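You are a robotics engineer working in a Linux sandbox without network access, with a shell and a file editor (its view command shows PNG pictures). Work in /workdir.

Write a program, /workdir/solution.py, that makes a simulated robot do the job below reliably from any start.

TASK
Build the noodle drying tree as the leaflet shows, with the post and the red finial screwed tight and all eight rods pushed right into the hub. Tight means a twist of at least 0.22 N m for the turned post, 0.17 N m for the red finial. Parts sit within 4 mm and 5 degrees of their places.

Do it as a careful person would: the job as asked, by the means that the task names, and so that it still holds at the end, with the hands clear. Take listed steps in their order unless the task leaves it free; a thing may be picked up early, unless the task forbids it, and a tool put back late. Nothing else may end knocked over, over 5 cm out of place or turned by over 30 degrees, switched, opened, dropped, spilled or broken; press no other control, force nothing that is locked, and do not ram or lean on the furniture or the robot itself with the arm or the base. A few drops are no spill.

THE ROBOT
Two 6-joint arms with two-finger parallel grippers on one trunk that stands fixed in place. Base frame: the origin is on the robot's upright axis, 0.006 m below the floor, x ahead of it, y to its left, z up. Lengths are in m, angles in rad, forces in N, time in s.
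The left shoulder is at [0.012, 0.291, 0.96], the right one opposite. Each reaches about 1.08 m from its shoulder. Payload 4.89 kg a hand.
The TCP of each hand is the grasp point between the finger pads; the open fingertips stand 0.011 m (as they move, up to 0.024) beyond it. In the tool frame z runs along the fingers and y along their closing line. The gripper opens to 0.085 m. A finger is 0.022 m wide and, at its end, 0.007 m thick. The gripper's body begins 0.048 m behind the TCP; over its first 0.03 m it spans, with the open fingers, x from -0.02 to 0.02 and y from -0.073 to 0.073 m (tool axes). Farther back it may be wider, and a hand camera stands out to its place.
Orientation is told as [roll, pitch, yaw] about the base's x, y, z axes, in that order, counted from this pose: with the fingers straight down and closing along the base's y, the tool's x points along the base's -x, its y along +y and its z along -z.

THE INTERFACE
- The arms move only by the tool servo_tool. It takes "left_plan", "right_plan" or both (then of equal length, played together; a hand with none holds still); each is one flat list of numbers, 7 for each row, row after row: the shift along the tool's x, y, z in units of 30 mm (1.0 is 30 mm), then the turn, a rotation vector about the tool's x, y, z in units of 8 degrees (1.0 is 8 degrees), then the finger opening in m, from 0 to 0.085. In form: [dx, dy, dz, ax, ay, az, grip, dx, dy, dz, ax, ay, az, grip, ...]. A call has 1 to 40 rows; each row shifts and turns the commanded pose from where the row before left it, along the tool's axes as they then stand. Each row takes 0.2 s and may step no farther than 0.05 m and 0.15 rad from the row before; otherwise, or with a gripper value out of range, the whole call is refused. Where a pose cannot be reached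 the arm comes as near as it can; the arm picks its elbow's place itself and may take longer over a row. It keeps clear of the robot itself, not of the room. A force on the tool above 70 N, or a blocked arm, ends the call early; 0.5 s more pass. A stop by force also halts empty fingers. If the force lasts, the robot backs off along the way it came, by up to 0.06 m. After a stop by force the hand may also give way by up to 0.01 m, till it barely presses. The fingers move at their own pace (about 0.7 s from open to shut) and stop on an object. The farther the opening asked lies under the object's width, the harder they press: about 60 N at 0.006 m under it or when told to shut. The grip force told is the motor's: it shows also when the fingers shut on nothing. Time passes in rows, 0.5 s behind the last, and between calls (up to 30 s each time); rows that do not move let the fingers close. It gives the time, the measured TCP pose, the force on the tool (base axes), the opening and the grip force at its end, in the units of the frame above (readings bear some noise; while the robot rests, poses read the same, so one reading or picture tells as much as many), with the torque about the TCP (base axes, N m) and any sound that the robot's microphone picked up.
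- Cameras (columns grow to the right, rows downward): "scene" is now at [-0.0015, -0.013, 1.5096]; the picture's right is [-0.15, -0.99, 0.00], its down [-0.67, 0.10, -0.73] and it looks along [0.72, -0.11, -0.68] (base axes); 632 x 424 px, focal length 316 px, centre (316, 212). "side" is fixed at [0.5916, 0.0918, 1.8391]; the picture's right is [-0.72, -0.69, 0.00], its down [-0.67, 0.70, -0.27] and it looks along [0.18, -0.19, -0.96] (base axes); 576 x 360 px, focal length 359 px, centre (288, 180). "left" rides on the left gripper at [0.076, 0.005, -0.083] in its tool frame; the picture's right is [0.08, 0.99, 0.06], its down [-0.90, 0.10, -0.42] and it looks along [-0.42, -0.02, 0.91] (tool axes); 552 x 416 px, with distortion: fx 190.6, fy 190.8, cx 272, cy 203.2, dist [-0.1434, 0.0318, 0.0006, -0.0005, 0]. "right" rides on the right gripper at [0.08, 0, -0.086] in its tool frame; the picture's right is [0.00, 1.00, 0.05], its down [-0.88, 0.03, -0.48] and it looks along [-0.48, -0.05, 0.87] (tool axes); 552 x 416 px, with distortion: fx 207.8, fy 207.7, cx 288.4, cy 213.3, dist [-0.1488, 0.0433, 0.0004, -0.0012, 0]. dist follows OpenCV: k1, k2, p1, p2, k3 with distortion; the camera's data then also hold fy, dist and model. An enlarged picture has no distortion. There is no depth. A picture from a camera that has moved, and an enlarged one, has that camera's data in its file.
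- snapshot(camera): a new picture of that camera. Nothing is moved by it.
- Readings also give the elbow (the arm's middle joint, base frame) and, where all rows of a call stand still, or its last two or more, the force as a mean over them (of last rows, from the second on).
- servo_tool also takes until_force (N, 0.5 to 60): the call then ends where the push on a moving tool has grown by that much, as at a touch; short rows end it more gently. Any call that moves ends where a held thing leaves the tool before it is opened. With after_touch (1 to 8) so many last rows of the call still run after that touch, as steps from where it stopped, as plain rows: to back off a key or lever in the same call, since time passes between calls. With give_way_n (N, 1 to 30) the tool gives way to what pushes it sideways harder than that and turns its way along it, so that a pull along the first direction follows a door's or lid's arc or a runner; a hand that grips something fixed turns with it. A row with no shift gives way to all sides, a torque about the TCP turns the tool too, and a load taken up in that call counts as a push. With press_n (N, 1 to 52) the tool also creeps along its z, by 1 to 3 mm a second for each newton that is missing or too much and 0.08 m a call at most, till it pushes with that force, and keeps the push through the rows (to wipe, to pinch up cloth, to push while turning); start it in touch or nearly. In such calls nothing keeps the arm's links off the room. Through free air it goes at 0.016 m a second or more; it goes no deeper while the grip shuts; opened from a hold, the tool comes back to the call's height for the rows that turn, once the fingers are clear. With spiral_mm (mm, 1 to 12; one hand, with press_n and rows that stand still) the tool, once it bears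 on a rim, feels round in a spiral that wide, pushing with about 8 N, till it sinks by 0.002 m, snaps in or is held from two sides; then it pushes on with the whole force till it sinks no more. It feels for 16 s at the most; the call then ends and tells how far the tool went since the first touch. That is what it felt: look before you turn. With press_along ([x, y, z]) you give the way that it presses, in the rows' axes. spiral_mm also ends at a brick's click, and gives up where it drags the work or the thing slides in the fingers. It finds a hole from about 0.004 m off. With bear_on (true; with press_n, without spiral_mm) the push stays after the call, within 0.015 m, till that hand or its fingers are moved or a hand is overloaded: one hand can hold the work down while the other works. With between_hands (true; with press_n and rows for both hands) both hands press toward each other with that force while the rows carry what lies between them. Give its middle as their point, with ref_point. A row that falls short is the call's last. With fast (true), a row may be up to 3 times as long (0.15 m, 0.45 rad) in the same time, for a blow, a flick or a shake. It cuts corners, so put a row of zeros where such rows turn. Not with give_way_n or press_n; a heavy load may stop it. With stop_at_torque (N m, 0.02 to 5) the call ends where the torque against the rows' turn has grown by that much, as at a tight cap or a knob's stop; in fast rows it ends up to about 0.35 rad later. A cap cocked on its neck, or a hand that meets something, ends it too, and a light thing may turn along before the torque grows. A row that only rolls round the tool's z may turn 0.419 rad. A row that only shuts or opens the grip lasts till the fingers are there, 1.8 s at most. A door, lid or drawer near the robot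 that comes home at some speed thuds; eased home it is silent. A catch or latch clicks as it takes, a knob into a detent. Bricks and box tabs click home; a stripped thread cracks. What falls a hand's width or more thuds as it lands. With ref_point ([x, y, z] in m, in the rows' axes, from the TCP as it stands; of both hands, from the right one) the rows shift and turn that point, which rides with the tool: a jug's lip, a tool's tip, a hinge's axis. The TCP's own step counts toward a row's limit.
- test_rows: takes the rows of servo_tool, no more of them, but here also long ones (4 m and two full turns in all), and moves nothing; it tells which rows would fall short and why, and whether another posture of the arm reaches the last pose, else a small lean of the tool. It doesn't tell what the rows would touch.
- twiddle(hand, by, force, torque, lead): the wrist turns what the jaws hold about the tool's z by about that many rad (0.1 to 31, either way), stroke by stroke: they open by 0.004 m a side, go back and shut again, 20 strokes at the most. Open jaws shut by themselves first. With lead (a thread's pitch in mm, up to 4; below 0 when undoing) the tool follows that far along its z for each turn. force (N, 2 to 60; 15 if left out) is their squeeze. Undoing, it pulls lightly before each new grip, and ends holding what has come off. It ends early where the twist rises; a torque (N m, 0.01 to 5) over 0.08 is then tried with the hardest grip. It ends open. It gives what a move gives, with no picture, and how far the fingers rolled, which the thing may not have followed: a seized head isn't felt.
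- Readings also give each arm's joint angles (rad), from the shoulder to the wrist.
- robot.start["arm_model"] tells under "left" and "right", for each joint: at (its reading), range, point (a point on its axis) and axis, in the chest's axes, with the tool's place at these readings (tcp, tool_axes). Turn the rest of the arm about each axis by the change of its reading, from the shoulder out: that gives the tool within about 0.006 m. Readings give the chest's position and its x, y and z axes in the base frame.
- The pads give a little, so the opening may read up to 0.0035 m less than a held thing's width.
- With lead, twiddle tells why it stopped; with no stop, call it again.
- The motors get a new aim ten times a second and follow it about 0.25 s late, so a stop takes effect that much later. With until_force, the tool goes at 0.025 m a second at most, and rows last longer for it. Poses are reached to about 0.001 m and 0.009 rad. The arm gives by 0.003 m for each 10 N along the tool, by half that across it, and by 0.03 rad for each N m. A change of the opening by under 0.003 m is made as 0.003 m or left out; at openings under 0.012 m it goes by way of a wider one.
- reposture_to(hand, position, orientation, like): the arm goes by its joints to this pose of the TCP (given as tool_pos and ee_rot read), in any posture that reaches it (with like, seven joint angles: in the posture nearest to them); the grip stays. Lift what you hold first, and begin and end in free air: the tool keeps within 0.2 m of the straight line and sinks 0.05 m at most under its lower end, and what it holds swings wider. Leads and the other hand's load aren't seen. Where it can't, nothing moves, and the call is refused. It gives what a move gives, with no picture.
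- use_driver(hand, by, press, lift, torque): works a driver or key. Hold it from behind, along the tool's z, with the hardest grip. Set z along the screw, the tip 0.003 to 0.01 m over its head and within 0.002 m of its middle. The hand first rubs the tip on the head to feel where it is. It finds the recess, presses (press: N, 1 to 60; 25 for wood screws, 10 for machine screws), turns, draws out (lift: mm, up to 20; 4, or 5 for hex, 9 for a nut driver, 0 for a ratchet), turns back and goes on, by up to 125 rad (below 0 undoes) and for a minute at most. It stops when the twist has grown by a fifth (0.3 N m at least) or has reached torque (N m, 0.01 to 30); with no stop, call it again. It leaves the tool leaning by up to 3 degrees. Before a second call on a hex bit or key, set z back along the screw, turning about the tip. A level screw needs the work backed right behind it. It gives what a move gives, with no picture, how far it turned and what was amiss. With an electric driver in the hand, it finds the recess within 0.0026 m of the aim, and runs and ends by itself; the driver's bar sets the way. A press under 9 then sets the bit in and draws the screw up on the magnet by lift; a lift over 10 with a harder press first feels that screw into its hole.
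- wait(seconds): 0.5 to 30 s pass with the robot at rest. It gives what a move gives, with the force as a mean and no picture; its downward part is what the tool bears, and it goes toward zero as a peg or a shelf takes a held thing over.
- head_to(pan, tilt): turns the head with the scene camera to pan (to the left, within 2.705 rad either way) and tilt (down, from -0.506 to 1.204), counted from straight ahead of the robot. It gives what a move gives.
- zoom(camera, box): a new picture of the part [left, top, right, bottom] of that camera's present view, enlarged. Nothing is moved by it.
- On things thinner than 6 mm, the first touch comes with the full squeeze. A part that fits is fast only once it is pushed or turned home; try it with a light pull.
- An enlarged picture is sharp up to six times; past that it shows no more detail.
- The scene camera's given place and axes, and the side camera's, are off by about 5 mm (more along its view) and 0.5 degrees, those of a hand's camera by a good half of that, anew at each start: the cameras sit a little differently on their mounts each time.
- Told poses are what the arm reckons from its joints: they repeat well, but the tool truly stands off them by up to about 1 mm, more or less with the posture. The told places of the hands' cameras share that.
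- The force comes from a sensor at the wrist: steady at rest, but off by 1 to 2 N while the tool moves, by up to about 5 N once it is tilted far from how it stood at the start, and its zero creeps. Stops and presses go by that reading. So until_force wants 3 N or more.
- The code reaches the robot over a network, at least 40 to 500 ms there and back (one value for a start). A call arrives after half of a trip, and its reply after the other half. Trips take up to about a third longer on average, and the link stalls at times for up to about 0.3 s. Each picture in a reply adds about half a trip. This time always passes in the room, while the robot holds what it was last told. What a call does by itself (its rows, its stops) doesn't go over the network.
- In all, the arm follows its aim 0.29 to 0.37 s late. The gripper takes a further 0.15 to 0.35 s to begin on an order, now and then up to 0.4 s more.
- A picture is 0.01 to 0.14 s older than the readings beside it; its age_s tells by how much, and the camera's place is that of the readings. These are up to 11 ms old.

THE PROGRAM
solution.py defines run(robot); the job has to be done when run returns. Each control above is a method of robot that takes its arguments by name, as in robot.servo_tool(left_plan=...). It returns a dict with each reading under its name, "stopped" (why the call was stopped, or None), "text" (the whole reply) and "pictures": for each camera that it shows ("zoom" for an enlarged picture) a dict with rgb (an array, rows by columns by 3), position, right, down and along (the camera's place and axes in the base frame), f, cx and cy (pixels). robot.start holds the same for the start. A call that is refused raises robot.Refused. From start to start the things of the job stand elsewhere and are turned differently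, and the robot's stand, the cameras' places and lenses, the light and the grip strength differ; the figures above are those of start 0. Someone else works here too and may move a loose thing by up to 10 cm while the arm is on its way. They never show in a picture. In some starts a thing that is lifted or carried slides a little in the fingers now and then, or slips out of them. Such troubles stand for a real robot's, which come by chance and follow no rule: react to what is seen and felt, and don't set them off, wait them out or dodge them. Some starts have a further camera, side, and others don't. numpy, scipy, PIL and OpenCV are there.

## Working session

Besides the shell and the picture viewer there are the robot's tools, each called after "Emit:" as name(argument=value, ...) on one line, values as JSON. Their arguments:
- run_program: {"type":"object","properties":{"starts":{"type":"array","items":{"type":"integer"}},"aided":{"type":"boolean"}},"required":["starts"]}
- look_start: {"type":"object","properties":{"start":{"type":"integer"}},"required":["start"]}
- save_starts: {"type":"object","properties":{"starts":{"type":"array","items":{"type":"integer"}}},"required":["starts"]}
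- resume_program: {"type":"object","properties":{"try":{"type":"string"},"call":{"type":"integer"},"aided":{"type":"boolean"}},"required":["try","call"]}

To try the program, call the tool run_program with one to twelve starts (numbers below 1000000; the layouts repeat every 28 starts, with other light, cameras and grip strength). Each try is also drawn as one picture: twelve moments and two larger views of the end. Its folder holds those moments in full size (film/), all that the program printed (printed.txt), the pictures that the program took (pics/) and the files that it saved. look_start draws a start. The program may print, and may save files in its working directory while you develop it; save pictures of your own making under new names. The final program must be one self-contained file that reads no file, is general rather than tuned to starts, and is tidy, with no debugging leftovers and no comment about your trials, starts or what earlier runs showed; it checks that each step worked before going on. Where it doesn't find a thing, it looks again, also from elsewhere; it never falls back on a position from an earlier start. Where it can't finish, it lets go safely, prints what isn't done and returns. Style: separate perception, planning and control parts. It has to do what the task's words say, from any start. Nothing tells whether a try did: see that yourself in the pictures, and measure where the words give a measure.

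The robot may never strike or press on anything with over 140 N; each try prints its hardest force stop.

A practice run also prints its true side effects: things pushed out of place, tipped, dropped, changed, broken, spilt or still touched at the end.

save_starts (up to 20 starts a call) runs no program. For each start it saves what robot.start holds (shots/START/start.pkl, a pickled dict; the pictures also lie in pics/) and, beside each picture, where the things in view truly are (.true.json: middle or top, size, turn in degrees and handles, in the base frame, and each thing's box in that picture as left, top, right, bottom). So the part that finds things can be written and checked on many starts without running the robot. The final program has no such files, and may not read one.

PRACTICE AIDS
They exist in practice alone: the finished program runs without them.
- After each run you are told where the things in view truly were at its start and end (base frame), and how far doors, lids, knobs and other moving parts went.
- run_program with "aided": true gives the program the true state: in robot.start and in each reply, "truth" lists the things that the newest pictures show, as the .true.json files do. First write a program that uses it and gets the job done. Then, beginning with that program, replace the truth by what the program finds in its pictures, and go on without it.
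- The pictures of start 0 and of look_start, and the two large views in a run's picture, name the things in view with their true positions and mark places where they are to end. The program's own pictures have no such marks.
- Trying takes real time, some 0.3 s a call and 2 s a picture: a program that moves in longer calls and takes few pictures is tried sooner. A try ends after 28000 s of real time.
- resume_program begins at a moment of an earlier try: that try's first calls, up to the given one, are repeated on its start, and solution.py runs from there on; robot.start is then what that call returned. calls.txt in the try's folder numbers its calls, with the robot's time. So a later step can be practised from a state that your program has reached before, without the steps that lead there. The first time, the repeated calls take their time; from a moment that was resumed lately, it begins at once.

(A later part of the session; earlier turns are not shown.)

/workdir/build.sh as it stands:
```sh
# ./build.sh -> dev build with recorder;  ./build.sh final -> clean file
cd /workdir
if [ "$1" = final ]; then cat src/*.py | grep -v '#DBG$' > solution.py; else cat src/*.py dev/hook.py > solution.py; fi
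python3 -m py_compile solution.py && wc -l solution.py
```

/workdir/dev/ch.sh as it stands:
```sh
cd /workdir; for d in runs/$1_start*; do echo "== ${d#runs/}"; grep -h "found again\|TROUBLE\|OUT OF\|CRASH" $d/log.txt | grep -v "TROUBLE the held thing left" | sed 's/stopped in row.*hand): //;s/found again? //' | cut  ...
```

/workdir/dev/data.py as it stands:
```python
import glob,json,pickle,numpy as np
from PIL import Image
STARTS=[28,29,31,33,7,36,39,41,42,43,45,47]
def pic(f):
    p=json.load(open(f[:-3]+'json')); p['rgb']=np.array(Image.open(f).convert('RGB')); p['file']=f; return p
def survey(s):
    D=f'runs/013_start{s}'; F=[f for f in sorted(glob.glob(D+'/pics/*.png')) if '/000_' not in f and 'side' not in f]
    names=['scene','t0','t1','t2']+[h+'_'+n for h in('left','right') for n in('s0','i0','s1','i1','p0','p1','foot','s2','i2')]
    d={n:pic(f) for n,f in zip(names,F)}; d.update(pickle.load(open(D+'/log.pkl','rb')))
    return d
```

```bash
cd /workdir && cat src/40_rig.py src/50_bench.py
```

```text
# ======================================================================================
# Control
# ======================================================================================

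class Rig:
    """The robot: its readings, its moves and its cameras."""

    def __init__(self, robot, parts):
        self.robot, self.parts, start = robot, parts, robot.start
        self.arms = {hand: Arm(hand, start["arm_model"][hand], np.array(start["chest position"])) for hand in HANDS}
        self.homes = {hand: frame(self.arms[hand].base * (1, 0.9, 1) + (0.4, 0, 0.25), -UP, -X) for hand in HANDS}
        self.read(start)
        self.aims, self.checks = dict(self.tools), dict.fromkeys(HANDS, 1)
        self.asked = {hand: min(self.opening(hand), 0.085) for hand in HANDS}
        self.lenses = {camera: Lens() for camera in ("scene", *HANDS)}
        self.cameras = {camera: View(start["pictures"][camera], lens) for camera, lens in self.lenses.items()}
        self.mounts = {hand: inverse(self.tools[hand]) @ self.cameras[hand].pose for hand in HANDS}

    def read(self, reply):
        self.reply = reply
        self.tools = {hand: motion(reply[hand + "_tool_pos"],
                                   Rotation.from_euler("xyz", reply[hand + "_ee_rot"]).as_rotvec())
                      @ frame(np.zeros(3), -UP, -X) for hand in HANDS}

    def opening(self, hand):
        return self.reply[hand + "_opening"]

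    def holds(self, hand):
        """Whether something keeps the fingers from shutting as far as asked."""
        return self.opening(hand) > self.asked[hand] + 0.002

    def force(self, hand):
        return np.array(self.reply[hand + "_ft_force"])

    def twist(self, hand, centre):
        """The torque on the hand about the upright line through a centre."""
        return (self.reply[hand + "_moment"] + np.cross(place(self.tools[hand]) - centre, self.force(hand)))[2]

    def posture(self, hand):
        return self.arms[hand].solve(self.tools[hand], strict=False)

    def balls(self, hand, poses=None, opening=None):
        """Balls that stand in for an arm: as it is now, or with its tool at given poses."""
        if poses is None:
            poses, opening = self.tools[hand], self.opening(hand)
        gripper = gripper_balls(opening, place(backed(self.mounts[hand], 0.02)))
        return np.concatenate([moved(poses, gripper), self.arms[hand].balls(self.arms[hand].solve(poses, False))], -2)

    @contextmanager
    def imagined_home(self, hand):
        """Lets plans be made as if this hand had gone home already."""
        tools = self.tools
        self.tools = {**tools, hand: self.homes[hand]}
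        try:
            yield
        finally:
            self.tools = tools

    def preview(self, camera, **tools):
        """The geometry of a camera's whole picture: now, or with a hand at a given pose."""
        view = copy.copy(self.cameras[camera])
        view.parts, view.tools = self.parts, {**self.tools, **tools}
        view.balls = np.concatenate([self.balls(hand, view.tools[hand], self.opening(hand)) for hand in HANDS])
        if camera in HANDS:
            view.pose = view.tools[camera] @ self.mounts[camera]
        return view

    def look(self, camera, points=None, border=0.012):
        """A new picture: the whole view, or an enlargement that frames the points."""
        view = self.preview(camera)
        if points is None:
            picture = self.robot.snapshot(camera=camera)["pictures"][camera]
        else:
            pixels = view.project(np.reshape(points, (-1, 1, 3)) + border * np.r_[np.eye(3), -np.eye(3)])
            low, high = np.clip([pixels.min((0, 1)), pixels.max((0, 1))], 0, view.size)
            size = view.size * np.clip(np.max((high - low) / view.size), 1 / 6, 1)
            low = np.clip((low + high - size) / 2, 0, view.size - size)
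            picture = self.robot.zoom(camera=camera, box=[int(x) for x in np.r_[low, low + size]])["pictures"]["zoom"]
        return View(picture, view.lens, view.tools, view.balls, view.parts)

    def turn_head(self, pan):
        self.read(self.robot.head_to(pan=pan, tilt=self.reply["head pan, tilt"][1]))
        self.cameras["scene"] = self.look("scene")

    def follow(self, hand, poses, **options):
        """Leads the tool through the poses, one to a row. Returns why it stopped early, or None.

        Rows count from the commanded pose, the aim, which the robot does not tell; it is reckoned along here.
        """
        for chunk in np.array_split(poses, -(-len(poses) // 40)):
            way = np.concatenate([[self.aims[hand]], chunk])
            steps = inverse(way[:-1]) @ chunk
            rows = np.c_[place(steps) / 0.03, turn_of(steps) / np.radians(8), np.full(len(steps), self.asked[hand])]
            try:
                self.read(self.robot.servo_tool(**{hand + "_plan": rows.ravel().tolist()}, **options))
            except self.robot.Refused as refusal:
                raise Trouble(f"a move of the {hand} hand was refused: {refusal}") from refusal
            stop, self.aims[hand] = self.reply["stopped"], chunk[-1]
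            if not stop and not alike(self.tools[hand], chunk[-1], 0.012, 0.08):
                stop = "the arm fell short"
            if stop and "row's line" in stop:
                way = np.concatenate([way[:1]] + [line(start, end, 0.0002) for start, end in zip(way, chunk)])
                self.aims[hand] = way[np.argmin(norm(place(way) - place(self.tools[hand])))]
            elif stop or "press_n" in options:
                self.aims[hand], self.checks[hand] = self.tools[hand], 0
            if stop:
                return stop
        return None

    def check_aim(self, hand):
        """In free air the tool scatters round its aim, so the mean of their differences corrects the reckoning."""
        aim, tool = self.aims[hand], self.tools[hand]
        self.checks[hand] = min(self.checks[hand] + 1, 4) if norm(place(tool) - place(aim)) < 0.002 else 1
        self.aims[hand] = motion((place(tool) - place(aim)) / self.checks[hand],
                                 turn_of(tool @ inverse(aim)) / self.checks[hand], place(aim)) @ aim

    def stay(self, hand, rows, **options):
        return self.follow(hand, np.array([self.aims[hand]] * rows), **options)

    def set_fingers(self, hand, opening):
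        self.asked[hand] = float(np.clip(opening, 0, 0.085))
        self.stay(hand, 3)

    def travel(self, hand, legs):
        """Goes through free air from posture to posture; along narrow legs slowly, ready to stop at a touch."""
        for narrow, group in itertools.groupby(legs, lambda leg: leg.narrow):
            ways = [sweep(self.arms[hand], leg.start, leg.end) for leg in group]
            stop = self.follow(hand, np.concatenate([np.concatenate([way, way[-1:]]) for way in ways]),
                               **(dict(until_force=9) if narrow else {}))
            if stop:
                raise Trouble(f"the {hand} hand was stopped on its way: {stop}")
        self.check_aim(hand)

    def slide(self, hand, pose, step=0.015, **options):
        """Goes straight to a pose. Returns why it stopped early, or None."""
        return self.follow(hand, line(self.aims[hand], pose, step), **options)

    def settle(self, hand, pose):
        """Goes gently and straight to a pose in free air."""
        for _ in range(3):
            stop = self.follow(hand, np.concatenate([line(self.aims[hand], pose, 0.008, 0.05), [pose]]))
            if stop:
                raise Trouble(f"the {hand} hand was stopped on its way: {stop}")
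            self.check_aim(hand)
            if self.checks[hand] > 1:
                break

    def swing(self, hand, angle, centre, rise=0.0, step=0.14, **options):
        """Turns the tool about the upright line through a centre while it rises. Returns why it stopped, or None."""
        share = np.r_[np.linspace(0, 1, int(abs(angle) / step) + 2)[1:], 1, 1]
        return self.follow(hand, motion(share[:, None] * rise * UP) @ swung(self.tools[hand], share * angle, centre),
                           **options)


# ======================================================================================
# The job
# ======================================================================================

class Bench:
    """What is known of the work, and the looking that keeps it true."""

    USUAL_TABLE_HEIGHT = 0.75  # a first guess only; the survey measures it

    def __init__(self, rig):
        self.rig, self.parts, self.foot = rig, rig.parts, None
        self.table = Table(self.USUAL_TABLE_HEIGHT)
        self.planner = Planner(rig, self.table, self.parts)
        self.tree_in_doubt = False

    def named(self, name):
        return [part for part in self.parts if part.shape.name == name]

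    def mounted(self):
        return [part for part in self.parts if isinstance(part.carrier, Part)]

    def where(self, part):
        return part.where(self.rig.tools)

    def held(self):
        return [part for part in self.parts if part.carrier in HANDS]

    def go(self, hand, pose):
        self.rig.travel(hand, self.planner.route(hand, pose))

    def go_home(self, *hands):
        for hand in hands:
            if norm(place(self.rig.tools[hand]) - place(self.rig.homes[hand])) > 0.03:
                self.go(hand, self.rig.homes[hand])

    def look_at(self, camera, *parts, border=0.012):
        points = [apply(self.where(part), part.shape.mesh).reshape(-1, 3) for part in parts]
        return self.rig.look(camera, np.concatenate(points), border)

    def survey(self):
        """Calibrates the cameras, finds all parts and maps what else stands on the table."""
        self.parts.clear()
        self.table.measure(self.rig.cameras["scene"], self.table.height)
        self.go_home(*HANDS)
        self.foot = self.spot_foot()
        overviews = self.calibrate()
        self.parts.append(self.foot)
        size = self.foot.shape.size
        self.table.measure(overviews[-1], self.foot.pose[2, 3] - self.foot.shape.half)
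        for name, count in (("post", 1), ("hub", 1), ("finial", 1), ("rod", 8)):
            shape = Shape(name, size)
            for part, _ in itertools.islice(self.search(shape, shape.kind.rests[:1], self.viewpoints()), count):
                self.parts.append(part)
            while len(self.named(name)) < count:
                self.parts.append(Part(shape, self.foot.pose))
                self.find_again(self.parts[-1])
        block, post = Shape("block", size), self.named("post")[0]
        for part, _ in itertools.islice(self.search(block, block.kind.rests, ["scene"], place(post.pose), 0.25), 1):
            self.parts.append(part)
        self.table.map_clutter(overviews, self.parts)
        note("survey", size, self.table.height, [(p.shape.name, place(p.pose)) for p in self.parts[:4]], len(self.parts))  #DBG

    def spot_foot(self):
        """Finds the foot while neither its size nor the table's height is known well."""
        for pan in (None, 0.0, 0.4, -0.4):
            if pan is not None:
                self.rig.turn_head(pan)
            overview, shape = self.rig.look("scene"), Shape("foot", 1.0)
            self.table.measure(overview, self.table.height)
            for pose in guesses(shape, shape.kind.rests, overview, self.table, place(self.table.pose), 0.8, 3):
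                foot = Part(shape, pose)
                view = self.look_at("scene", foot, border=0.04)
                if fit([(foot, view)], [Freedom(foot, [0.02, 0.02, 0], 0, pose, 0.05)], 0.016)[0] > 0.55:
                    return foot
        raise Trouble("the foot was not found")

    def lookouts(self):
        """Brings each hand in turn to three places over the table; yields the hand and the place's number."""
        foot = place(self.foot.pose)
        ahead = unit(foot * (1, 1, 0))
        for hand, aside in zip(HANDS, (np.cross(UP, ahead), np.cross(ahead, UP))):
            stations = ((0.3 * aside, 0.0), (0.15 * aside + 0.15 * ahead, 2.5), (0 * aside, -1.5))
            for number, (offset, roll) in enumerate(stations):
                self.go(hand, self.planner.lookout(hand, foot + offset, foot, roll))
                yield hand, number
            self.go_home(hand)

    def viewpoints(self):
        """Yields cameras that overlook the table: the scene camera first, then the hands' from several places."""
        self.go_home(*HANDS)
        yield "scene"
        for hand, _ in self.lookouts():
            yield hand

    def around(self, spot, aside=0.0):
        """Yields cameras that look at a spot: each free hand's, from above and so far aside, then the scene camera."""
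        self.go_home(*HANDS)
        for hand, side in zip(HANDS, (Y, -Y)):
            if all(part.carrier != hand for part in self.held()):
                self.rig.asked[hand] = 0.085
                self.go(hand, self.planner.lookout(hand, spot + aside * side, spot, 0.0))
                yield hand
                self.go_home(hand)
        yield "scene"

    def calibrate(self):
        """Fits the cameras' mounts and the foot's place and size to pictures of the foot and the finger pads.

        Returns the overviews of the table that were taken on the way.
        """
        rig, foot = self.rig, self.foot
        rig.asked = dict.fromkeys(HANDS, 0.085)
        sightings, pads, overviews, freedoms = [], [], [], []
        for hand, number in self.lookouts():
            view = self.look_at(hand, foot, border=0.02)
            sightings.append((foot, view))
            freedoms.append(Freedom(view, 0.0005, 0.0005, view.pose))
            if number == 0:
                balance_white(view, foot)
                pads += [(Part(Pads, np.eye(4), hand), rig.look(hand, apply(rig.tools[hand], (0, y, -0.005)), 0.02))
                         for y in (-0.044, 0.044)]
            overviews.append(rig.look(hand))
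        sightings.append((foot, self.look_at("scene", foot, border=0.03)))
        balance_white(sightings[-1][1], foot)
        freedoms += [Freedom(foot, 0.02, 0, foot.pose, 0.05), Freedom(rig.lenses["scene"], [0.003, 0.003, 0.009], 0.006)]
        freedoms += [Freedom(rig.lenses[hand], [0.002, 0.002, 0.005], 0.003) for hand in HANDS]
        fit(sightings, freedoms, 0.025)
        matches = fit(sightings + pads, freedoms, 0.004)
        note("calibration", np.array(matches))  #DBG
        if np.sum(~(matches > 0.55)) > 1:
            raise Trouble("the pictures of the foot do not agree")
        self.foot = Part(Shape("foot", norm(axis(foot.pose))), motion(place(foot.pose)))
        return overviews + [rig.look("scene")]

    def search(self, shape, rests, cameras, centre=None, radius=0.8):
        """Yields lying parts of this shape that are not known yet, each with the picture that shows it."""
        def known(pose, view):
            return any(coincide(shape, pose, other, view) for other in self.parts if not other.lost)

        centre = place(self.table.pose) if centre is None else centre
        for camera in cameras:
            overview = self.rig.look(camera)
            poses = (pose for pose in guesses(shape, rests, overview, self.table, centre, radius, 60)
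                     if not known(pose, overview))
            for pose in itertools.islice(poses, 14 if shape.name == "rod" else 3 + len(rests)):
                view = self.look_at(camera, Part(shape, pose), border=0.06)
                for part in recognise(shape, rests, view, self.table, place(pose), 0.05):
                    if not known(part.pose, view):
                        yield part, view

    def find_again(self, part):
        """Looks for a part that is not where it was, and fixes its pose from several sides."""
        part.lost = True
        for found, first in self.search(part.shape, part.shape.kind.rests, self.viewpoints()):
            views = [self.look_at(camera, found, border=0.04) for camera in self.around(place(found.pose), 0.25)]
            match = fit_loose(found, first.eye, views, self.foot)
            note("found again?", part.shape.name, place(found.pose), axis(found.pose), match)  #DBG
            if match > 0.62:
                part.pose, part.carrier, part.lost = found.pose, None, False
                return
        part.lost = part.carrier is None  # a mounted part that lies nowhere else is still on the tree
        raise Trouble(f"the {part.shape.name} was not found")

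    def watch_lying(self, hand, part):
        """Measures a part on the table, and its neighbours, with a hand's camera."""
        view, before = self.rig.look(hand), part.pose
        match = fit_widely([(part, view)], lying_freedom(part))
        note("lying", part.shape.name, match, (place(part.pose) - place(before)) * 1000)  #DBG
        if match < 0.55:
            part.lost = True
            raise Trouble(f"the {part.shape.name} is not where it was")

    def held_freedom(self, part, share=1.0):
        """A held part can slide along the pads and pivot between them."""
        return Freedom(part, [0.006 * share, 0.0005, 0.004 * share], [0.012, 0.12 * share, 0.012], motion(0.012 * UP))

    def watch_held(self, part):
        """Measures how a part sits in the hand."""
        hand, before = part.carrier, part.pose
        for share in (1, 3):
            view = self.look_at(hand, part, border=0.02 * share)
            match = fit_widely([(part, view)], self.held_freedom(part, share))
            note("held", part.shape.name, match, (place(part.pose) - place(before)) * 1000, turn_of(part.pose @ inverse(before)))  #DBG
            if match > 0.45 and self.rig.holds(hand):
                return
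            part.pose = before
        raise Trouble(f"the {part.shape.name} is not seen in the {hand} hand")

    def tree_freedoms(self, shift, spin):
        """The tree can slide on the table, and the hub can spin on the post."""
        freedoms = [Freedom(self.foot, [shift, shift, 0.001], 0, self.foot.pose)]
        return freedoms + [Freedom(part, 0, [0, 0, spin]) for part in self.mounted() if part.shape.name == "hub"]

    def watch_tree(self, hand, target=None):
        """Measures the tree, as far as it is built, with a hand's camera. Lifts the hand clear if it has moved."""
        trunk = [self.foot] + [part for part in self.mounted() if part.shape.name in ("post", "hub") or part is target]
        view, before = self.look_at(hand, *trunk), self.foot.pose
        freedoms = self.tree_freedoms(0.004, 0.15)
        matches = fit([(part, view) for part in trunk], freedoms, 0.01)
        note("tree", np.array(matches), (place(self.foot.pose) - place(before)) * 1000)  #DBG
        if not np.any(matches > 0.6) or norm(place(self.foot.pose) - place(before)) > 0.012:
            for freedom in freedoms:
                freedom.set(np.zeros(7))
            self.tree_in_doubt = True
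            self.rig.slide(hand, backed(motion(0.06 * UP) @ self.rig.tools[hand]), until_force=6)
            raise Trouble("the tree is not where it was")

    def watch_joint(self, part, socket):
        """Measures a held part against the part that it is about to go into, from two sides. Returns the match."""
        hand, before = part.carrier, (self.where(part), self.where(socket.base))
        views = [self.look_at(camera, part, socket.base) for camera in (hand, "scene")]
        sightings = [(seen, view) for seen in (part, socket.base) for view in views]
        others = self.tree_freedoms(0.001, 0.03) + [Freedom(views[1], 0.002, 0, views[1].pose)]
        fit(sightings[2:], others, 0.004)
        others = self.tree_freedoms(0.0005, 0.01) + [Freedom(views[1], 0.0005, 0, views[1].pose)]
        fit_widely(sightings[:2], self.held_freedom(part))
        matches = fit(sightings, [self.held_freedom(part, 0.3)] + others, 0.002)
        note("joint", matches, *[(place(self.where(p)) - place(b)) * 1000 for p, b in zip((part, socket.base), before)], turn_of(self.where(part) @ inverse(before[0])))  #DBG
        return np.nanmin(np.r_[matches[:2], mean_match(matches[:2])])

    def inspect_tree(self):
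        """Finds the tree anew, from the head and from above, and measures how each part sits in its seat."""
        self.go_home(*HANDS)
        self.find_foot()
        tree, views = [self.foot] + self.mounted(), []
        hubs = [part for part in tree if part.shape.name == "hub"]
        for camera in self.around(place(self.foot.pose) + 0.19 * UP):
            for hub in hubs if camera in HANDS else ():
                self.find_spin(hub, self.rig.look(camera))
            views.append(self.look_at(camera, *tree))
        freedoms = self.tree_freedoms(0.003, 0.1) + [Freedom(view, 0.0015, 0.003, view.pose) for view in views]
        matches = fit([(part, view) for part in [self.foot] + hubs for view in views], freedoms, 0.008)
        note("inspect", matches, place(self.foot.pose))  #DBG
        if mean_match(matches) < 0.5:
            raise Trouble("the tree was not found")
        self.tree_in_doubt = False
        freedoms += [self.find_in_seat(part, views) for part in self.mounted()]
        fit([(part, view) for part in tree if not part.lost for view in views], freedoms, 0.002)
        note("offsets", *[f"{p.offset[1] * 1000:.1f}/{p.offset[2] * 1000:.1f}" for p in self.mounted()])  #DBG

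    def find_foot(self):
        """Looks round the foot's last place for it."""
        foot, view = self.foot, self.look_at("scene", self.foot, border=0.13)
        view.parts = ()
        for found in recognise(foot.shape, foot.shape.kind.rests, view, self.table, place(foot.pose), 0.15)[:1]:
            foot.pose = motion((*place(found.pose)[:2], self.table.height + foot.shape.half))

    def find_spin(self, hub, view):
        """Finds roughly how far the hub has spun, from the colour of its rods as seen from above."""
        angles = np.radians(np.arange(-180, 180, 1.5))
        score = sum(colour_contrast(rod, view, swung(self.where(rod), angles, place(self.foot.pose)))
                    for rod in self.named("rod") if rod.carrier is hub)
        hub.pose = swung(hub.pose, angles[np.argmax(score - 0.2 * np.abs(angles))], np.zeros(3))

    def find_in_seat(self, part, views):
        """Fits a mounted part within the play of its seat, or marks it as lost. Returns that play."""
        if part.shape.name == "rod":
            part.pose, pivot = part.seat, part.seat @ motion(part.shape.level(ROD_PIVOT) * UP)
            freedom = Freedom(part, [0.0002, 0.0002, 0.004], [0.02, 0.004, 0], pivot)
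        else:
            freedom = Freedom(part, 0.0001, 0)
        match = fit_widely([(part, view) for view in views], freedom)
        if match < 0.8: note("seat", part.shape.name, match, part.offset * 1000)  #DBG
        part.lost = match < 0.35
        if part.lost:
            freedom.set(np.zeros(7))
        return freedom
```

```bash
cd /workdir && cat src/52_skills.py src/60_job.py
```

```text
class Hands:
    """Taking, passing, joining and turning parts. Each of these checks itself and raises Trouble if it fails."""

    def __init__(self, bench):
        self.bench, self.rig, self.planner = bench, bench.rig, bench.planner

    def reach_for(self, part, grip):
        """Brings the open fingers round a part, after a last look at it from close by."""
        bench, rig, hand = self.bench, self.rig, grip.hand
        planned = bench.where(part) @ grip.pose
        rig.asked[hand] = min(grip.width + WIDE_PLAY, 0.085)
        bench.go(hand, backed(planned, STANDOFF if np.isfinite(self.planner.strain(hand, backed(planned))) else 0.035))
        if part.carrier is None:
            bench.watch_lying(hand, part)
        elif part.carrier in HANDS:
            if fit_widely([(part, bench.look_at(hand, part))], Freedom(part, 0.003, 0.03)) < 0.45:
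                raise Trouble(f"the {hand} hand does not see the {part.shape.name} that it is offered")
        else:
            bench.watch_tree(hand, part)
        pose = bench.where(part) @ grip.pose
        if norm(place(pose) - place(planned)) > 0.007:
            raise Trouble(f"the {part.shape.name} has moved")
        rig.asked[hand] = grip.width + PLAY
        rig.settle(hand, backed(pose, 0.03))
        stop = rig.slide(hand, pose, 0.004, until_force=7)
        note("reach", hand, (place(pose) - place(planned)) * 1000, (place(inverse(pose) @ rig.tools[hand])) * 1000, stop)  #DBG
        if stop and norm(place(rig.tools[hand]) - place(pose)) > 0.003:
            rig.slide(hand, backed(pose, 0.035))
            self.planner.shunned.append(pose)
            raise Trouble(f"the fingers met something beside the {part.shape.name}")

    def close_on(self, part, grip, squeeze=0.008):
        self.rig.set_fingers(grip.hand, grip.width - squeeze)
        note("closed", self.rig.opening(grip.hand) - grip.width, self.rig.reply[grip.hand + "_finger_force"], self.rig.force(grip.hand))  #DBG
        if not -0.0045 < self.rig.opening(grip.hand) - grip.width < 0.004:
            self.planner.shunned.append(self.rig.tools[grip.hand])
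            self.let_go(grip.hand, max(grip.width, self.rig.opening(grip.hand)))
            raise Trouble(f"the {grip.hand} hand did not get hold of the {part.shape.name}")

    def let_go(self, hand, width=None):
        self.rig.set_fingers(hand, (width or self.rig.opening(hand)) + PLAY)
        self.rig.slide(hand, backed(self.rig.tools[hand], 0.04))

    def pick_up(self, part, sockets):
        """Takes a part from the table; where it has to be tipped first, a finger goes under its edge and lifts that."""
        plans = [(self.planner.pick(part, sockets, tipping), tipping) for tipping in tippings(part)]
        grip, tipping = min(plans or [(self.planner.pick(part, sockets), None)], key=lambda plan: plan[0].cost)
        if grip.cost > HOPELESS + HANDOVER_COST + 10:
            part.lost = True
            raise Trouble(f"no hand can get at the {part.shape.name}")
        self.bench.go_home(OTHER[grip.hand])
        note("take", part.shape.name, grip.hand, "cost", grip.cost, "at", place(grip.pose), axis(grip.pose), "tool", axis(self.bench.where(part) @ grip.pose))  #DBG
        if tipping is None:
            self.reach_for(part, grip)
        else:
            self.reach_for(part, grip._replace(pose=tipping @ scooping(grip.pose), width=0.085 - PLAY))
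            self.rig.set_fingers(grip.hand, grip.width + PLAY)
            self.rig.slide(grip.hand, part.pose @ tipping @ grip.pose, 0.003)
        self.take(part, grip)

    def take(self, part, grip):
        """Closes on a part between the fingers, and lifts it off the table or has the other hand let go."""
        rig, giver = self.rig, part.carrier
        self.close_on(part, grip)
        part.pose, part.carrier = inverse(grip.pose), grip.hand
        if giver:
            self.let_go(giver)
        else:
            tool = rig.tools[grip.hand]
            rig.follow(grip.hand, np.concatenate([line(tool, lifted(tool), 0.01), [backed(lifted(tool), 0.015)]]))
        self.bench.watch_held(part)

    def plan_mounting(self, part, sockets):
        """For a part as it now sits in the hand: the cost of mounting it, the socket and the tool's pose there."""
        held = Grasps(inverse(part.pose)[None], np.array([self.rig.opening(part.carrier)]), np.zeros(1))
        costs, indices, poses = self.planner.mounting(part.carrier, part.shape, held, sockets, 72)
        note("mounting cost", costs[0], axis(poses[0]))  #DBG
        return costs[0], sockets[indices[0]], poses[0]

    def fetch(self, part, sockets):
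        """Gets a part into a hand that can mount it. Returns the socket and the tool's pose there."""
        if part.carrier is None:
            self.pick_up(part, sockets)
        for patience in (2, 4, 8, 12):
            cost, socket, pose = self.plan_mounting(part, sockets)
            if cost < HANDOVER_COST + patience:
                self.bench.go_home(OTHER[part.carrier])
                return socket, pose
            offer, grip = self.planner.handover(part, sockets)
            self.bench.go_home(grip.hand)
            self.bench.go(part.carrier, offer)
            self.bench.watch_held(part)
            note("take", part.shape.name, grip.hand, "cost", grip.cost, "at", place(grip.pose), axis(grip.pose), "tool", axis(self.bench.where(part) @ grip.pose))  #DBG
            self.reach_for(part, grip)
            self.take(part, grip)
        raise Trouble(f"no hand can bring the {part.shape.name} to its place")

    def present(self, part, sockets):
        """Brings a part just before a socket, in line with it. Returns the socket and the tool's pose when home."""
        bench, rig = self.bench, self.rig
        socket, pose = self.fetch(part, sockets)
        hand = part.carrier

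        def aim(gap):
            return lined_up(pose, pose @ part.pose, bench.where(socket.base) @ socket.pose @ motion(gap * UP))

        landmark = socket.base if socket.base.shape.name == "hub" else bench.foot
        bench.go(hand, self.planner.vantage(hand, aim(socket.depth + 0.025), landmark))
        bench.watch_tree(hand)
        for _ in range(3):
            bench.watch_held(part)
            if not alike(aim(0), pose, 0.015, 0.1):
                raise Trouble(f"the {part.shape.name} is no longer held as planned")
            bench.go(hand, self.planner.in_sight(part, aim(socket.depth + 0.014)))
            if bench.watch_joint(part, socket) > 0.7:
                break
        if norm(place(rig.tools[hand]) - place(aim(socket.depth + 0.014))) > 0.015:
            rig.settle(hand, aim(socket.depth + 0.014))
        rig.settle(hand, aim(socket.depth + 0.004))
        return socket, aim(0)

    def push(self, hand, home, way):
        """Pushes gently toward the tool's home pose till it gets no farther. Returns how far short of home it stops."""
        rig = self.rig
        short = (place(home) - place(rig.tools[hand])) @ way
        for _ in range(6):
            stop = rig.slide(hand, motion(0.01 * way) @ home, 0.0012, until_force=float(4 - 3 * way[2]))
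            before, short = short, (place(home) - place(rig.tools[hand])) @ way
            note("push", apply(inverse(frame(place(home), -way, UP + .1 * X)), place(rig.tools[hand])) * 1000, rig.force(hand), bool(stop))  #DBG
            if not stop or before - short < 0.0006:
                break
        return short

    def sideways_push(self, hand, way, idle):
        """Leans on what has stopped the tool; returns the direction in which that pushes it aside, if it does."""
        rig = self.rig
        rig.follow(hand, np.array([motion(0.0012 * way) @ rig.aims[hand]] * 4))
        force = rig.force(hand) - idle
        aside = force - (force @ way) * way
        note("lean", force @ way, aside)  #DBG
        return unit(aside) if norm(aside) > max(-0.27 * force @ way, 0.5) else None

    def work_in(self, hand, home, socket):
        """Pushes a held part into a socket: it yields to a chamfer, and feels about if it meets the rim.

        Returns whether the part came to a stop at its home.
        """
        rig, seat = self.rig, self.bench.where(socket.base) @ socket.pose
        way, idle = -axis(seat), rig.force(hand)
        for offset in ((0, 0), (2.5, 0), (-2.5, 0), (0, 2.5), (0, -2.5), (5, 0), (-5, 0), (7.5, 0), (-7.5, 0)):
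            aim = motion(seat[:3, :2] @ offset / 1000) @ home
            for nudges in range(7):
                if nudges or any(offset):
                    rig.slide(hand, motion(-(short + 0.002) * way) @ aim, 0.002)
                short = self.push(hand, aim, way)
                if short < 0.003:
                    return short > -0.008
                aside = self.sideways_push(hand, way, idle)
                rig.slide(hand, motion(-0.003 * way) @ rig.aims[hand])
                if aside is None or nudges > 2 and short > 0.7 * socket.depth:
                    break
                aim = motion(0.0013 * aside) @ aim
            if short < 0.7 * socket.depth:
                break
        return False

    def attach(self, part, socket, gap=0.0):
        """Notes that a held part now sits in a socket, and lets go of it."""
        hand, held = part.carrier, inverse(self.bench.where(socket.base)) @ self.bench.where(part)
        droop = motion(turn=-DROOP * Y * (part.shape.name == "rod"), about=part.shape.level(ROD_PIVOT) * UP)
        part.carrier, part.seat = socket.base, socket.pose @ droop
        part.pose = frame(apply(part.seat, gap * UP), axis(part.seat), axis(held, 0))
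        self.let_go(hand)

    def plug_in(self, part, sockets):
        """Slides a part all the way into one of the sockets."""
        socket, home = self.present(part, sockets)
        rig, hand, out = self.rig, part.carrier, axis(self.bench.where(socket.base) @ socket.pose)
        if not self.work_in(hand, home, socket) or not rig.holds(hand):
            inside = socket.depth + (place(home) - place(rig.tools[hand])) @ out
            rig.slide(hand, motion((inside + 0.015) * out) @ rig.tools[hand], 0.004)
            self.planner.shunned.append(home)
            raise Trouble(f"the {part.shape.name} did not go in")
        rig.slide(hand, motion(-0.0007 * out) @ rig.aims[hand])
        self.attach(part, socket)

    def start_thread(self, part, socket):
        """Sets a threaded part on, gives it a first turn and tries it with a light pull."""
        rig = self.rig
        socket, home = self.present(part, [socket])
        hand = part.carrier
        short = self.push(hand, home, -UP)
        press = dict(press_n=6, press_along=(-rig.tools[hand][2, :3]).tolist())
        if short > socket.depth - 0.002:
            rig.stay(hand, 3, spiral_mm=3, **press)
            note("spiral", rig.reply["text"][-300:])  #DBG
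        stop = rig.swing(hand, -FIRST_STROKE, place(self.bench.where(part)), step=0.06, **press)
        seated = rig.tools[hand]
        note("first stroke", (place(seated) - place(home))[2] * 1000, rig.force(hand), stop)  #DBG
        for _ in range(2):  # the first pull only takes the press off
            stop = rig.slide(hand, motion(0.015 * UP) @ seated, 0.001, until_force=6)
            note("pull", (place(rig.tools[hand]) - place(seated)) * 1000, rig.force(hand), bool(stop))  #DBG
            if not stop or not rig.holds(hand):
                raise Trouble(f"the thread of the {part.shape.name} did not catch")
        self.attach(part, socket, seated[2, 3] - home[2, 3])

    def screw_down(self, part):
        """Turns a started part, stroke by stroke, till it is tight."""
        bench, rig = self.bench, self.rig
        grip, stroke = self.planner.turning(part, (-5.0, -3.0, -2.2, -1.5, -0.9), place(bench.foot.pose))
        note("screw", grip.hand, grip.cost, stroke, grip.width, grip.hand and axis(grip.pose))  #DBG
        if grip.cost > HOPELESS + 10:
            raise Trouble(f"no hand can turn the {part.shape.name}")
        hand = grip.hand
        bench.go_home(OTHER[hand])
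        self.reach_for(part, grip)
        start, centre = bench.where(part) @ grip.pose, place(bench.foot.pose)
        snug = tight = False
        for _ in range(6 + int(60 / -stroke)):
            rig.settle(hand, start)
            if snug:
                snug, tight = False, self.tighten(part, grip, centre)
                if tight:
                    break
            else:
                snug, sunk, felt = self.spin_down(part, grip, stroke, centre)
                start, centre = motion(felt - sunk * UP) @ start, centre + felt
            rig.swing(hand, angle_near(start @ inverse(rig.tools[hand]), -stroke / 2), centre)
        self.let_go(hand, grip.width)
        if not tight:
            self.planner.shunned.append(start)
            raise Trouble(f"the {part.shape.name} does not get tight")
        note("tight, gap left", (part.pose[2, 3] - part.seat[2, 3]) * 1000)  #DBG
        part.pose = part.seat

    def spin_down(self, part, grip, stroke, centre):
        """One stroke with a soft grip.

        Returns whether the twist rose, how far the part sank, and how far off the centre its axis was felt to be.
        """
        rig, hand = self.rig, grip.hand
        self.close_on(part, grip, squeeze=0.003)
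        gripped = rig.tools[hand]
        stop = rig.swing(hand, stroke, centre, LEAD * stroke, stop_at_torque=0.11)
        turn = rig.tools[hand] @ inverse(gripped)
        sunk = min(-LEAD * angle_near(turn, stroke / 2), part.pose[2, 3] - part.seat[2, 3])
        note("stroke", angle_near(turn, stroke / 2), rig.twist(hand, centre), rig.force(hand), pivot_offset(turn, centre) * 1000, bool(stop))  #DBG
        part.pose = motion(-sunk * UP) @ part.pose
        rig.set_fingers(hand, grip.width + PLAY)
        return bool(stop), sunk, pivot_offset(turn, centre)

    def tighten(self, part, grip, centre):
        """Turns on in small steps with a hard grip, bearing down so that the foot does not spin, and opens.

        Returns whether the part came to a hard stop with a twist well past tight.
        """
        rig, hand = self.rig, grip.hand
        slack, twists = rig.twist(hand, centre), [0.0]
        self.close_on(part, grip)
        rig.slide(hand, motion(-0.003 * UP) @ rig.aims[hand])
        for count in range(75):
            rig.follow(hand, swung(rig.aims[hand], [-0.011] * 2, centre))
            twists.append(rig.twist(hand, centre) - slack)
            seated = twists[-1] > np.clip(np.median(twists[-7:]) + 0.12, FIRM_TWIST, 1.5 * FIRM_TWIST)
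            if seated or count > 4 and max(twists) < 0.075:
                break
        note("  force", rig.force(hand))  #DBG
        rig.slide(hand, motion(0.003 * UP) @ rig.aims[hand])
        rig.set_fingers(hand, grip.width + PLAY)
        drift = rig.twist(hand, centre) - slack
        note("  twists", np.round(twists, 2), "drift", drift)  #DBG
        return seated and twists[-1] - drift > 1.25 * THREADS[part.shape.name]

    def turn_hub(self, rod, grip, angle):
        """Swings the hub round by one of its rods, if an angle is given, then pushes that rod home."""
        bench, rig = self.bench, self.rig
        bench.go_home(OTHER[grip.hand])
        self.reach_for(rod, grip)
        self.close_on(rod, grip)
        if angle:
            start = rig.tools[grip.hand]
            rig.swing(grip.hand, angle, place(bench.foot.pose), step=0.05)
            rod.carrier.pose = swung(rod.carrier.pose, turn_of(rig.tools[grip.hand] @ inverse(start))[2], np.zeros(3))
            note("hub turned", angle, rig.force(grip.hand))  #DBG
        inward = unit((place(bench.foot.pose) - place(bench.where(rod))) * (1, 1, 0))
        self.push(grip.hand, motion(0.015 * inward) @ rig.tools[grip.hand], inward)
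        rig.slide(grip.hand, motion(0.0007 * inward) @ rig.aims[grip.hand])
        self.let_go(grip.hand)
        rod.pose = rod.seat

    def straighten(self, rod, grip):
        """Guides a rod that points aside in its hole into line, between fingers that do not quite shut on it."""
        in_line = lined_up(grip.pose, np.eye(4), inverse(rod.pose) @ rod.seat)
        self.bench.go_home(OTHER[grip.hand])
        self.reach_for(rod, grip._replace(pose=in_line, width=grip.width + PLAY))
        for play in (0.009, 0.005, 0.001):
            self.rig.set_fingers(grip.hand, grip.width + play)
        note("guided", self.rig.opening(grip.hand) - grip.width, self.rig.reply[grip.hand + "_finger_force"])  #DBG
        self.let_go(grip.hand)
        rod.pose = rod.seat

    def lay_down(self, part):
        """Lays a held part on a free spot of the table."""
        self.bench.go_home(OTHER[part.carrier])
        hand, pose = part.carrier, self.planner.laying(part)
        self.bench.go(hand, motion(0.03 * UP) @ pose)
        self.rig.slide(hand, motion(-0.01 * UP) @ pose, 0.002, until_force=4)
        part.pose, part.carrier = self.bench.where(part), None
        self.let_go(hand)


class Job:
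    """The leaflet's steps, in their order. A step that fails is tried again from what is then seen."""

    TRIES = 12

    def __init__(self, robot):
        self.rig = Rig(robot, parts=[])
        self.bench = Bench(self.rig)
        self.hands, self.planner = Hands(self.bench), self.bench.planner
        self.allowances = iter(np.linspace(0.0014, 0.0021, 7))  # how far off a rod may sit, at each check in turn

    def steps(self):
        yield "finding the parts", self.bench.survey
        yield "screwing the post into the foot", self.fit_post
        yield "putting the hub on the post", self.fit_hub
        yield "screwing the finial on", self.fit_finial
        for number in range(1, 9):
            yield f"pushing rod {number} in", partial(self.fit_rods, number)
        yield "checking the rods", self.check_rods

    def part(self, name):
        return self.bench.named(name)[0]

    def socket_for(self, name, base, level, own_level, depth):
        """A socket where a level of the part meets a level of its base; all in mm of the table of kinds."""
        shape, base = self.part(name).shape, self.part(base)
        return Socket(base, motion((base.shape.level(level) - shape.level(own_level)) * UP), depth * shape.size / 1000)

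    def holes(self):
        hub, rod = self.part("hub"), self.part("rod").shape
        return [Socket(hub, frame((0.0185 * rod.size + rod.half) * out + hub.shape.level(13) * UP, out, UP),
                       hub.shape.radius - 0.0185 * rod.size) for out in heading(np.arange(8) * np.pi / 4)]

    def filled(self):
        """The rods in the hub, by the numbers of their holes."""
        return {round(bearing(place(part.pose)) / (np.pi / 4)) % 8: part
                for part in self.bench.mounted() if part.shape.name == "rod"}

    def screw_on(self, part, socket):
        if part.carrier is not socket.base:
            self.hands.start_thread(part, socket)
        self.hands.screw_down(part)

    def fit_post(self):
        self.screw_on(self.part("post"), self.socket_for("post", "foot", 30, 12, 12))

    def fit_hub(self):
        self.hands.plug_in(self.part("hub"), [self.socket_for("hub", "post", 166.8, 0, 55.2)])

    def fit_finial(self):
        self.screw_on(self.part("finial"), self.socket_for("finial", "hub", 44, 0, 11.2))

    def fit_rods(self, count):
        """Adds rods, each next to those before, till the hub has so many."""
        while len(self.filled()) < count:
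            filled = self.filled()
            holes = [hole for k, hole in enumerate(self.holes())
                     if k not in filled and (not filled or (k + 1) % 8 in filled or (k - 1) % 8 in filled)]
            held = [rod for rod in self.bench.named("rod") if rod.carrier in HANDS]
            rod = held[0] if held else self.choose_rod(holes)
            self.hands.plug_in(rod, holes)

    def choose_rod(self, holes):
        """The rod that is easiest to bring to one of the holes; turns the hub first if that helps much."""
        lying = [rod for rod in self.bench.named("rod") if rod.carrier is None]
        nearest = {min(lying, key=lambda rod: norm(place(rod.pose) - arm.base)) for arm in self.rig.arms.values()}
        costs = {rod: self.planner.pick(rod, holes).cost for rod in lying if rod in nearest}
        if min(costs.values()) > 4.5:
            costs = {rod: self.planner.pick(rod, holes).cost for rod in lying}
        rod = min(costs, key=costs.get)
        note("rod costs", np.array(list(costs.values())))  #DBG
        if costs[rod] > 4.5 and self.filled():
            self.bring_holes_round(rod, holes, costs[rod] - 2.5)
        return rod

    def bring_holes_round(self, rod, holes, worth):
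        """Turns the hub, if that lowers the cost of fitting the rod to less than `worth`."""
        hub, costs = self.part("hub"), {}
        pose = hub.pose
        for angle in np.radians([45, -45, 90, -90, 135, -135]):
            hub.pose = swung(pose, angle, np.zeros(3))
            costs[angle] = self.planner.pick(rod, holes).cost
        hub.pose = pose
        angles = sorted((angle for angle in costs if costs[angle] < worth), key=costs.get)
        note("turn costs", np.array(list(costs.values())))  #DBG
        if angles:
            self.turn_hub(angles)

    def turn_hub(self, angles):
        """Turns the hub by one of the angles, if one of its rods is in reach for that."""
        handle, grip, angle = min(((handle, *self.planner.turning(handle, angles, place(self.bench.foot.pose)))
                                   for handle in self.filled().values()), key=lambda plan: plan[1].cost)
        note("turn", angle, grip.hand, grip.cost)  #DBG
        if grip.cost < HOPELESS:
            self.hands.turn_hub(handle, grip, angle)

    def check_rods(self):
        """Looks the tree over and trues up the rods that sit off their places, till none does."""
        self.fit_rods(8)
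        for allowance in self.allowances:
            self.bench.inspect_tree()
            if any(part.lost for part in self.bench.parts):
                raise Trouble("a part is not seen on the tree")
            strays = [rod for rod in self.bench.named("rod") if max(abs(rod.offset[1]), rod.offset[2] / 1.3) > allowance]
            if not strays:
                return
            for rod in strays:
                self.true_up(rod)
        raise Trouble("the rods do not stay in their places")

    def true_up(self, rod):
        """Pushes a rod home or straightens it; one that is well off but out of reach is brought round instead."""
        _, aside, gap = rod.offset
        grip, _ = self.planner.turning(rod, [0.0], place(self.bench.foot.pose))
        note("true up", rod.offset * 1000, grip.hand, grip.cost, grip.hand and place(grip.pose), grip.hand and axis(self.bench.where(rod) @ grip.pose))  #DBG
        if grip.cost > HOPELESS / 2:
            if norm(rod.offset[1:]) > 0.0025:
                self.turn_hub(np.radians([90, -90, 135, -135, 45]))
        elif gap > 1.3 * abs(aside):
            self.hands.turn_hub(rod, grip, 0.0)
        else:
            self.hands.straighten(rod, grip)

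    def take_stock(self, failures):
        """Notes what the hands have lost and finds what is missing; the more has failed, the more thoroughly."""
        bench = self.bench
        for part in bench.held():
            if not self.rig.holds(part.carrier):
                part.pose, part.carrier, part.lost = bench.where(part), None, True
                bench.tree_in_doubt = True
            elif failures == self.TRIES // 2:
                self.hands.lay_down(part)
                part.lost = True
        if bench.table.space is not None and (bench.tree_in_doubt or failures % 3 == 2):
            bench.inspect_tree()
        for part in bench.parts:
            if part.lost:
                bench.find_again(part)

    def persist(self, step):
        self.planner.shunned.clear()
        for failures in range(self.TRIES):
            try:
                self.take_stock(failures)
                return step()
            except Trouble as trouble:
                note("TROUBLE", trouble)  #DBG
                if failures == self.TRIES - 1:
                    raise

    def withdraw(self):
        """Lays down what the hands still hold and takes them out of the way, as far as that can be done."""
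        for hand in HANDS * 3:
            with suppress(Trouble):
                for part in self.bench.held():
                    if part.carrier == hand and self.rig.holds(hand):
                        self.hands.lay_down(part)
                self.bench.go_home(hand)


def run(robot):
    job = Job(robot)
    steps = list(job.steps())
    for index, (title, step) in enumerate(steps):
        note("=====", title, job.rig.reply["clock"])  #DBG
        try:
            job.persist(step)
        except Trouble as trouble:
            print(f"Stopped because {trouble}. Not done: {', '.join(title for title, _ in steps[index:])}.")
            break
    else:
        print("The noodle drying tree is built.")
    job.withdraw()
```

```bash
cd /workdir && ./build.sh && cat dev/env.py && cat dev/hook.py && ls runs | tail -12
```

```text
2148 solution.py
import sys,glob,time; sys.path.insert(0,'/workdir'); sys.path.insert(0,'/workdir/dev')
from data import *
for _f in sorted(glob.glob('/workdir/src/*.py')): exec(compile(open(_f).read(),_f,'exec'))
np.set_printoptions(precision=4,suppress=True,linewidth=200)
def draw(view,parts,crop=None,size=460,edges=True):
    im=np.clip(view.rgb,0,255).astype(np.uint8); P=[]
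    for p in parts:
        T=p.where(view.tools); P.append(view.project(apply(T,p.shape.outline(apply(inverse(T),view.eye),240)[0])))
    A=np.concatenate(P) if P else None
    lo,hi=(np.clip(A.min(0)-12,0,view.size-20).astype(int),np.clip(A.max(0)+12,20,view.size).astype(int)) if crop and P else (np.zeros(2,int),view.size)
    k=size/(hi-lo).max(); im=cv2.resize(im[lo[1]:hi[1],lo[0]:hi[0]],None,fx=k,fy=k,interpolation=cv2.INTER_CUBIC)
    dot=lambda q,c:cv2.circle(im,tuple(int(x) for x in np.clip(((q-lo+.5)*k-.5)*8,-1e5,1e5)),7,c,-1,cv2.LINE_AA,3)
    for p,Q in zip(parts,P):
        for q in Q: dot(q,(255,0,255))
        e=find_edges(p,view,.0006) if edges else None
        if e:
            for q in view.project(apply(p.where(view.tools),e.points))[np.abs(edge_errors(p,view,e))<3]: dot(q,(0,255,255))
    return im
def sheet(ims,cols=4,f='/workdir/tmp/a.png'):
    h=max(i.shape[0] for i in ims); w=max(i.shape[1] for i in ims); M=np.zeros((h*-(-len(ims)//cols),w*min(cols,len(ims)),3),np.uint8)
    for k,i in enumerate(ims):
        if i.ndim==2: i=np.dstack([np.clip(i*255,0,255)]*3)
        M[k//cols*h:k//cols*h+i.shape[0],k%cols*w:k%cols*w+i.shape[1]]=i
    Image.fromarray(M).save(f)
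def old(k): return View(pic('/workdir/runs/%s_start16/pics/%s.png'%tuple(k.split('/'))),Lens())
def ray(v,px): return unit(np.r_[(np.array(px)-v.centre)/v.focal,1])@v.pose[:3,:3].T
_r=run; exec(open('/workdir/dev/hook.py').read()); run=_r

class Tape:
    """Plays back recorded replies, whatever is asked."""
    class Refused(Exception): pass
    def __init__(s,run):
        s.start,s.calls=pickle.load(open(f'/workdir/runs/{run}/record.pkl','rb')); s.i=0; s.stop=None
    def reply(s,i):
        r=s.calls[i][2]; return {**r,'pictures':{c:{**p,'rgb':cv2.imdecode(p['rgb'],1)} for c,p in r['pictures'].items()}}
    def __getattr__(s,name):
        def call(**kw):
            if s.i==s.stop or s.calls[s.i][0]!=name: raise StopIteration if 0 else EOFError(f'{s.i}: asked {name}, tape has {s.calls[s.i][0]}')
            s.i+=1; return s.reply(s.i-1)
        return call
def state(run,n):
    """The job as it was after n calls (just before call n+1)."""
    _jobs.clear(); t=Tape(run); j=Job(t); S=pickle.load(open(f'/workdir/runs/{run}/states.pkl','rb'))[n]; b=j.bench; sh={}
    for name,size,pose,c,extra in S['parts']:
        p=Part(sh.setdefault(name,Shape(name,size)),pose,c); vars(p).update(extra); b.parts.append(p)
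    for p in b.parts:
        if isinstance(p.carrier,int): p.carrier=b.parts[p.carrier]
    b.foot=b.parts[0] if b.parts else None; vars(b.table).update(S['table']); j.rig.asked=S['asked']
    if b.table.tops is not None: b.table.measure_space()
    for c,(pose,white) in S['lenses'].items(): j.rig.lenses[c].pose,j.rig.lenses[c].white=pose,white
    for i in range(n-1,-1,-1):
        if 'left_tool_pos' in t.calls[i][2]: j.rig.read(t.calls[i][2]); break
    t.i=n; return j
def shot(run,n):
    """The picture of call n, and the job after what was made of it."""
    j=state(run,n-1); t=j.rig.robot; kw=t.calls[n-1][1]; r=t.reply(n-1); m=n
    v=View(list(r['pictures'].values())[0],j.rig.lenses[kw['camera']],j.rig.tools,np.concatenate([j.rig.balls(h) for h in HANDS]))
    while m<len(t.calls) and t.calls[m][0] in('zoom','snapshot'): m+=1
    return v,state(run,m)
def show(items,cols=3,size=520,crop=False):
    ims=[]
    for run,n,*names in items:
        v,j=shot(run,n); ims.append(draw(v,[p for p in j.bench.parts if not p.lost and (not names or p.shape.name in names) and v.frames(apply(p.where(v.tools),p.shape.mesh)).any()],crop,size))
        cv2.putText(ims[-1],f'{run} {n}',(4,14),0,.5,(255,255,0),1)
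    sheet(ims,cols)
def replay(run):
    """Runs the present source against a tape; writes states.pkl."""
    _calls.clear(); _states.clear(); _jobs.clear()
    try: _run(_Recorder(Tape(run)))
    except (EOFError,IndexError,Trouble) as e: print('ended',e)
    pickle.dump(_states+[_state()],open(f'/workdir/runs/{run}/states.pkl','wb'))


# ---- development recorder ----
import pickle, time, traceback
_calls = []
def note(*items):
    def f(x):
        if isinstance(x, np.ndarray): return np.array2string(x, precision=3 if np.abs(x).max() < 1.3 else 1, suppress_small=True, max_line_width=3000)
        if isinstance(x, (float, np.floating)): return "%.4g" % x
        if isinstance(x, (list, tuple)): return "(" + " ".join(map(f, x)) + ")"
        return str(x)
    _log.append("[%d] " % len(_calls) + " ".join(map(f, items)))
    if _echo: print(_log[-1])
_log, _echo, _states, _jobs = [], False, [], []
def _state():
    if not _jobs: return None
    b = _jobs[-1].bench; P = b.parts
    return dict(parts=[(p.shape.name, p.shape.size, p.pose, P.index(p.carrier) if isinstance(p.carrier, Part) else p.carrier, {k: v for k, v in vars(p).items() if k not in ("shape", "pose", "carrier")}) for p in P],
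                lenses={c: (l.pose, l.white) for c, l in b.rig.lenses.items()}, asked=dict(b.rig.asked),
                table={k: v for k, v in vars(b.table).items() if k != "space"})
_init = Job.__init__
def _job_init(s, robot): _init(s, robot); _jobs.append(s)
Job.__init__ = _job_init
class _Recorder:
    def __init__(s, robot): s.robot, s.start, s.Refused = robot, robot.start, robot.Refused
    def __getattr__(s, name):
        def call(**kw):
            _states.append(_state())
            r = getattr(s.robot, name)(**kw)
            keep = dict(r); keep["pictures"] = {c: {**p, "rgb": cv2.imencode(".png", p["rgb"])[1]} for c, p in (r.get("pictures") or {}).items()}
            _calls.append((name, kw, keep))
            if "out of reach" in r.get("text", ""): note("OUT OF REACH")
            return r
        return call
_run = run
def run(robot):
    t0 = time.process_time()
    try: _run(_Recorder(robot))
    except Exception: note("CRASH", traceback.format_exc()[-700:])
    finally:
        pickle.dump((dict(globals().get("_first", robot.start)), _calls), open("record.pkl", "wb"))
        pickle.dump(_states + [_state()], open("states.pkl", "wb"))
        open("log.txt", "w").write("\n".join(_log) + "\n")
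        for l in [l for l in _log if "TROUBLE" in l or "CRASH" in l][:9]:
            if "CRASH" in l: print(l)
        print("calls", len(_calls), "cpu", round(time.process_time() - t0), "MB", __import__("resource").getrusage(0).ru_maxrss // 1024)
026_start91
027_start91
028_start91
029_start91
030_start100
030_start92
030_start93
030_start94
030_start95
030_start97
030_start98
030_start99
```

```bash
cd /workdir && dev/ch.sh 030 2>/dev/null | cut -c1-170 | awk '/start92|start97/{p=1} /start93|start98/{p=0} p' | head -70
```

```text
== 030_start92
[214] hub [ 1.011 -0.006  0.757] [0.003 0.    1.   ] 0.7724
[241] hub [ 0.946 -0.035  0.77 ] [-0.007 -0.007 -1.   ] 0.8115
[250] TROUBLE the right hand did not get hold of the hub
[252] TROUBLE the hub is not where it was
[314] hub [ 0.851 -0.382  0.781] [ 0.962 -0.274 -0.001] 0.1353
[325] TROUBLE the hub was not found
[394] hub [ 0.851 -0.382  0.781] [ 0.962 -0.274 -0.   ] 0.1258
[401] hub [ 0.852 -0.382  0.781] [ 0.962 -0.274 -0.   ] 0.1256
[412] TROUBLE the hub was not found
[472] hub [ 0.851 -0.382  0.781] [-0.266 -0.964  0.005] 0.1129
[484] TROUBLE the hub was not found
[545] hub [ 0.852 -0.373  0.781] [-0.339  0.941 -0.001] 0.1236
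[556] TROUBLE the hub was not found
[625] hub [ 0.851 -0.384  0.781] [ 0.961 -0.276 -0.002] 0.1224
[636] TROUBLE the hub was not found
[697] hub [ 0.857 -0.375  0.781] [-0.354  0.935  0.   ] 0.1244
== 030_start97
[71] post [1.008 0.272 0.768] [ 0.11  -0.994 -0.013] 0.655
[182] hub [0.887 0.071 0.771] [0.    0.002 1.   ] 0.704
[264] TROUBLE the hub was not found
```

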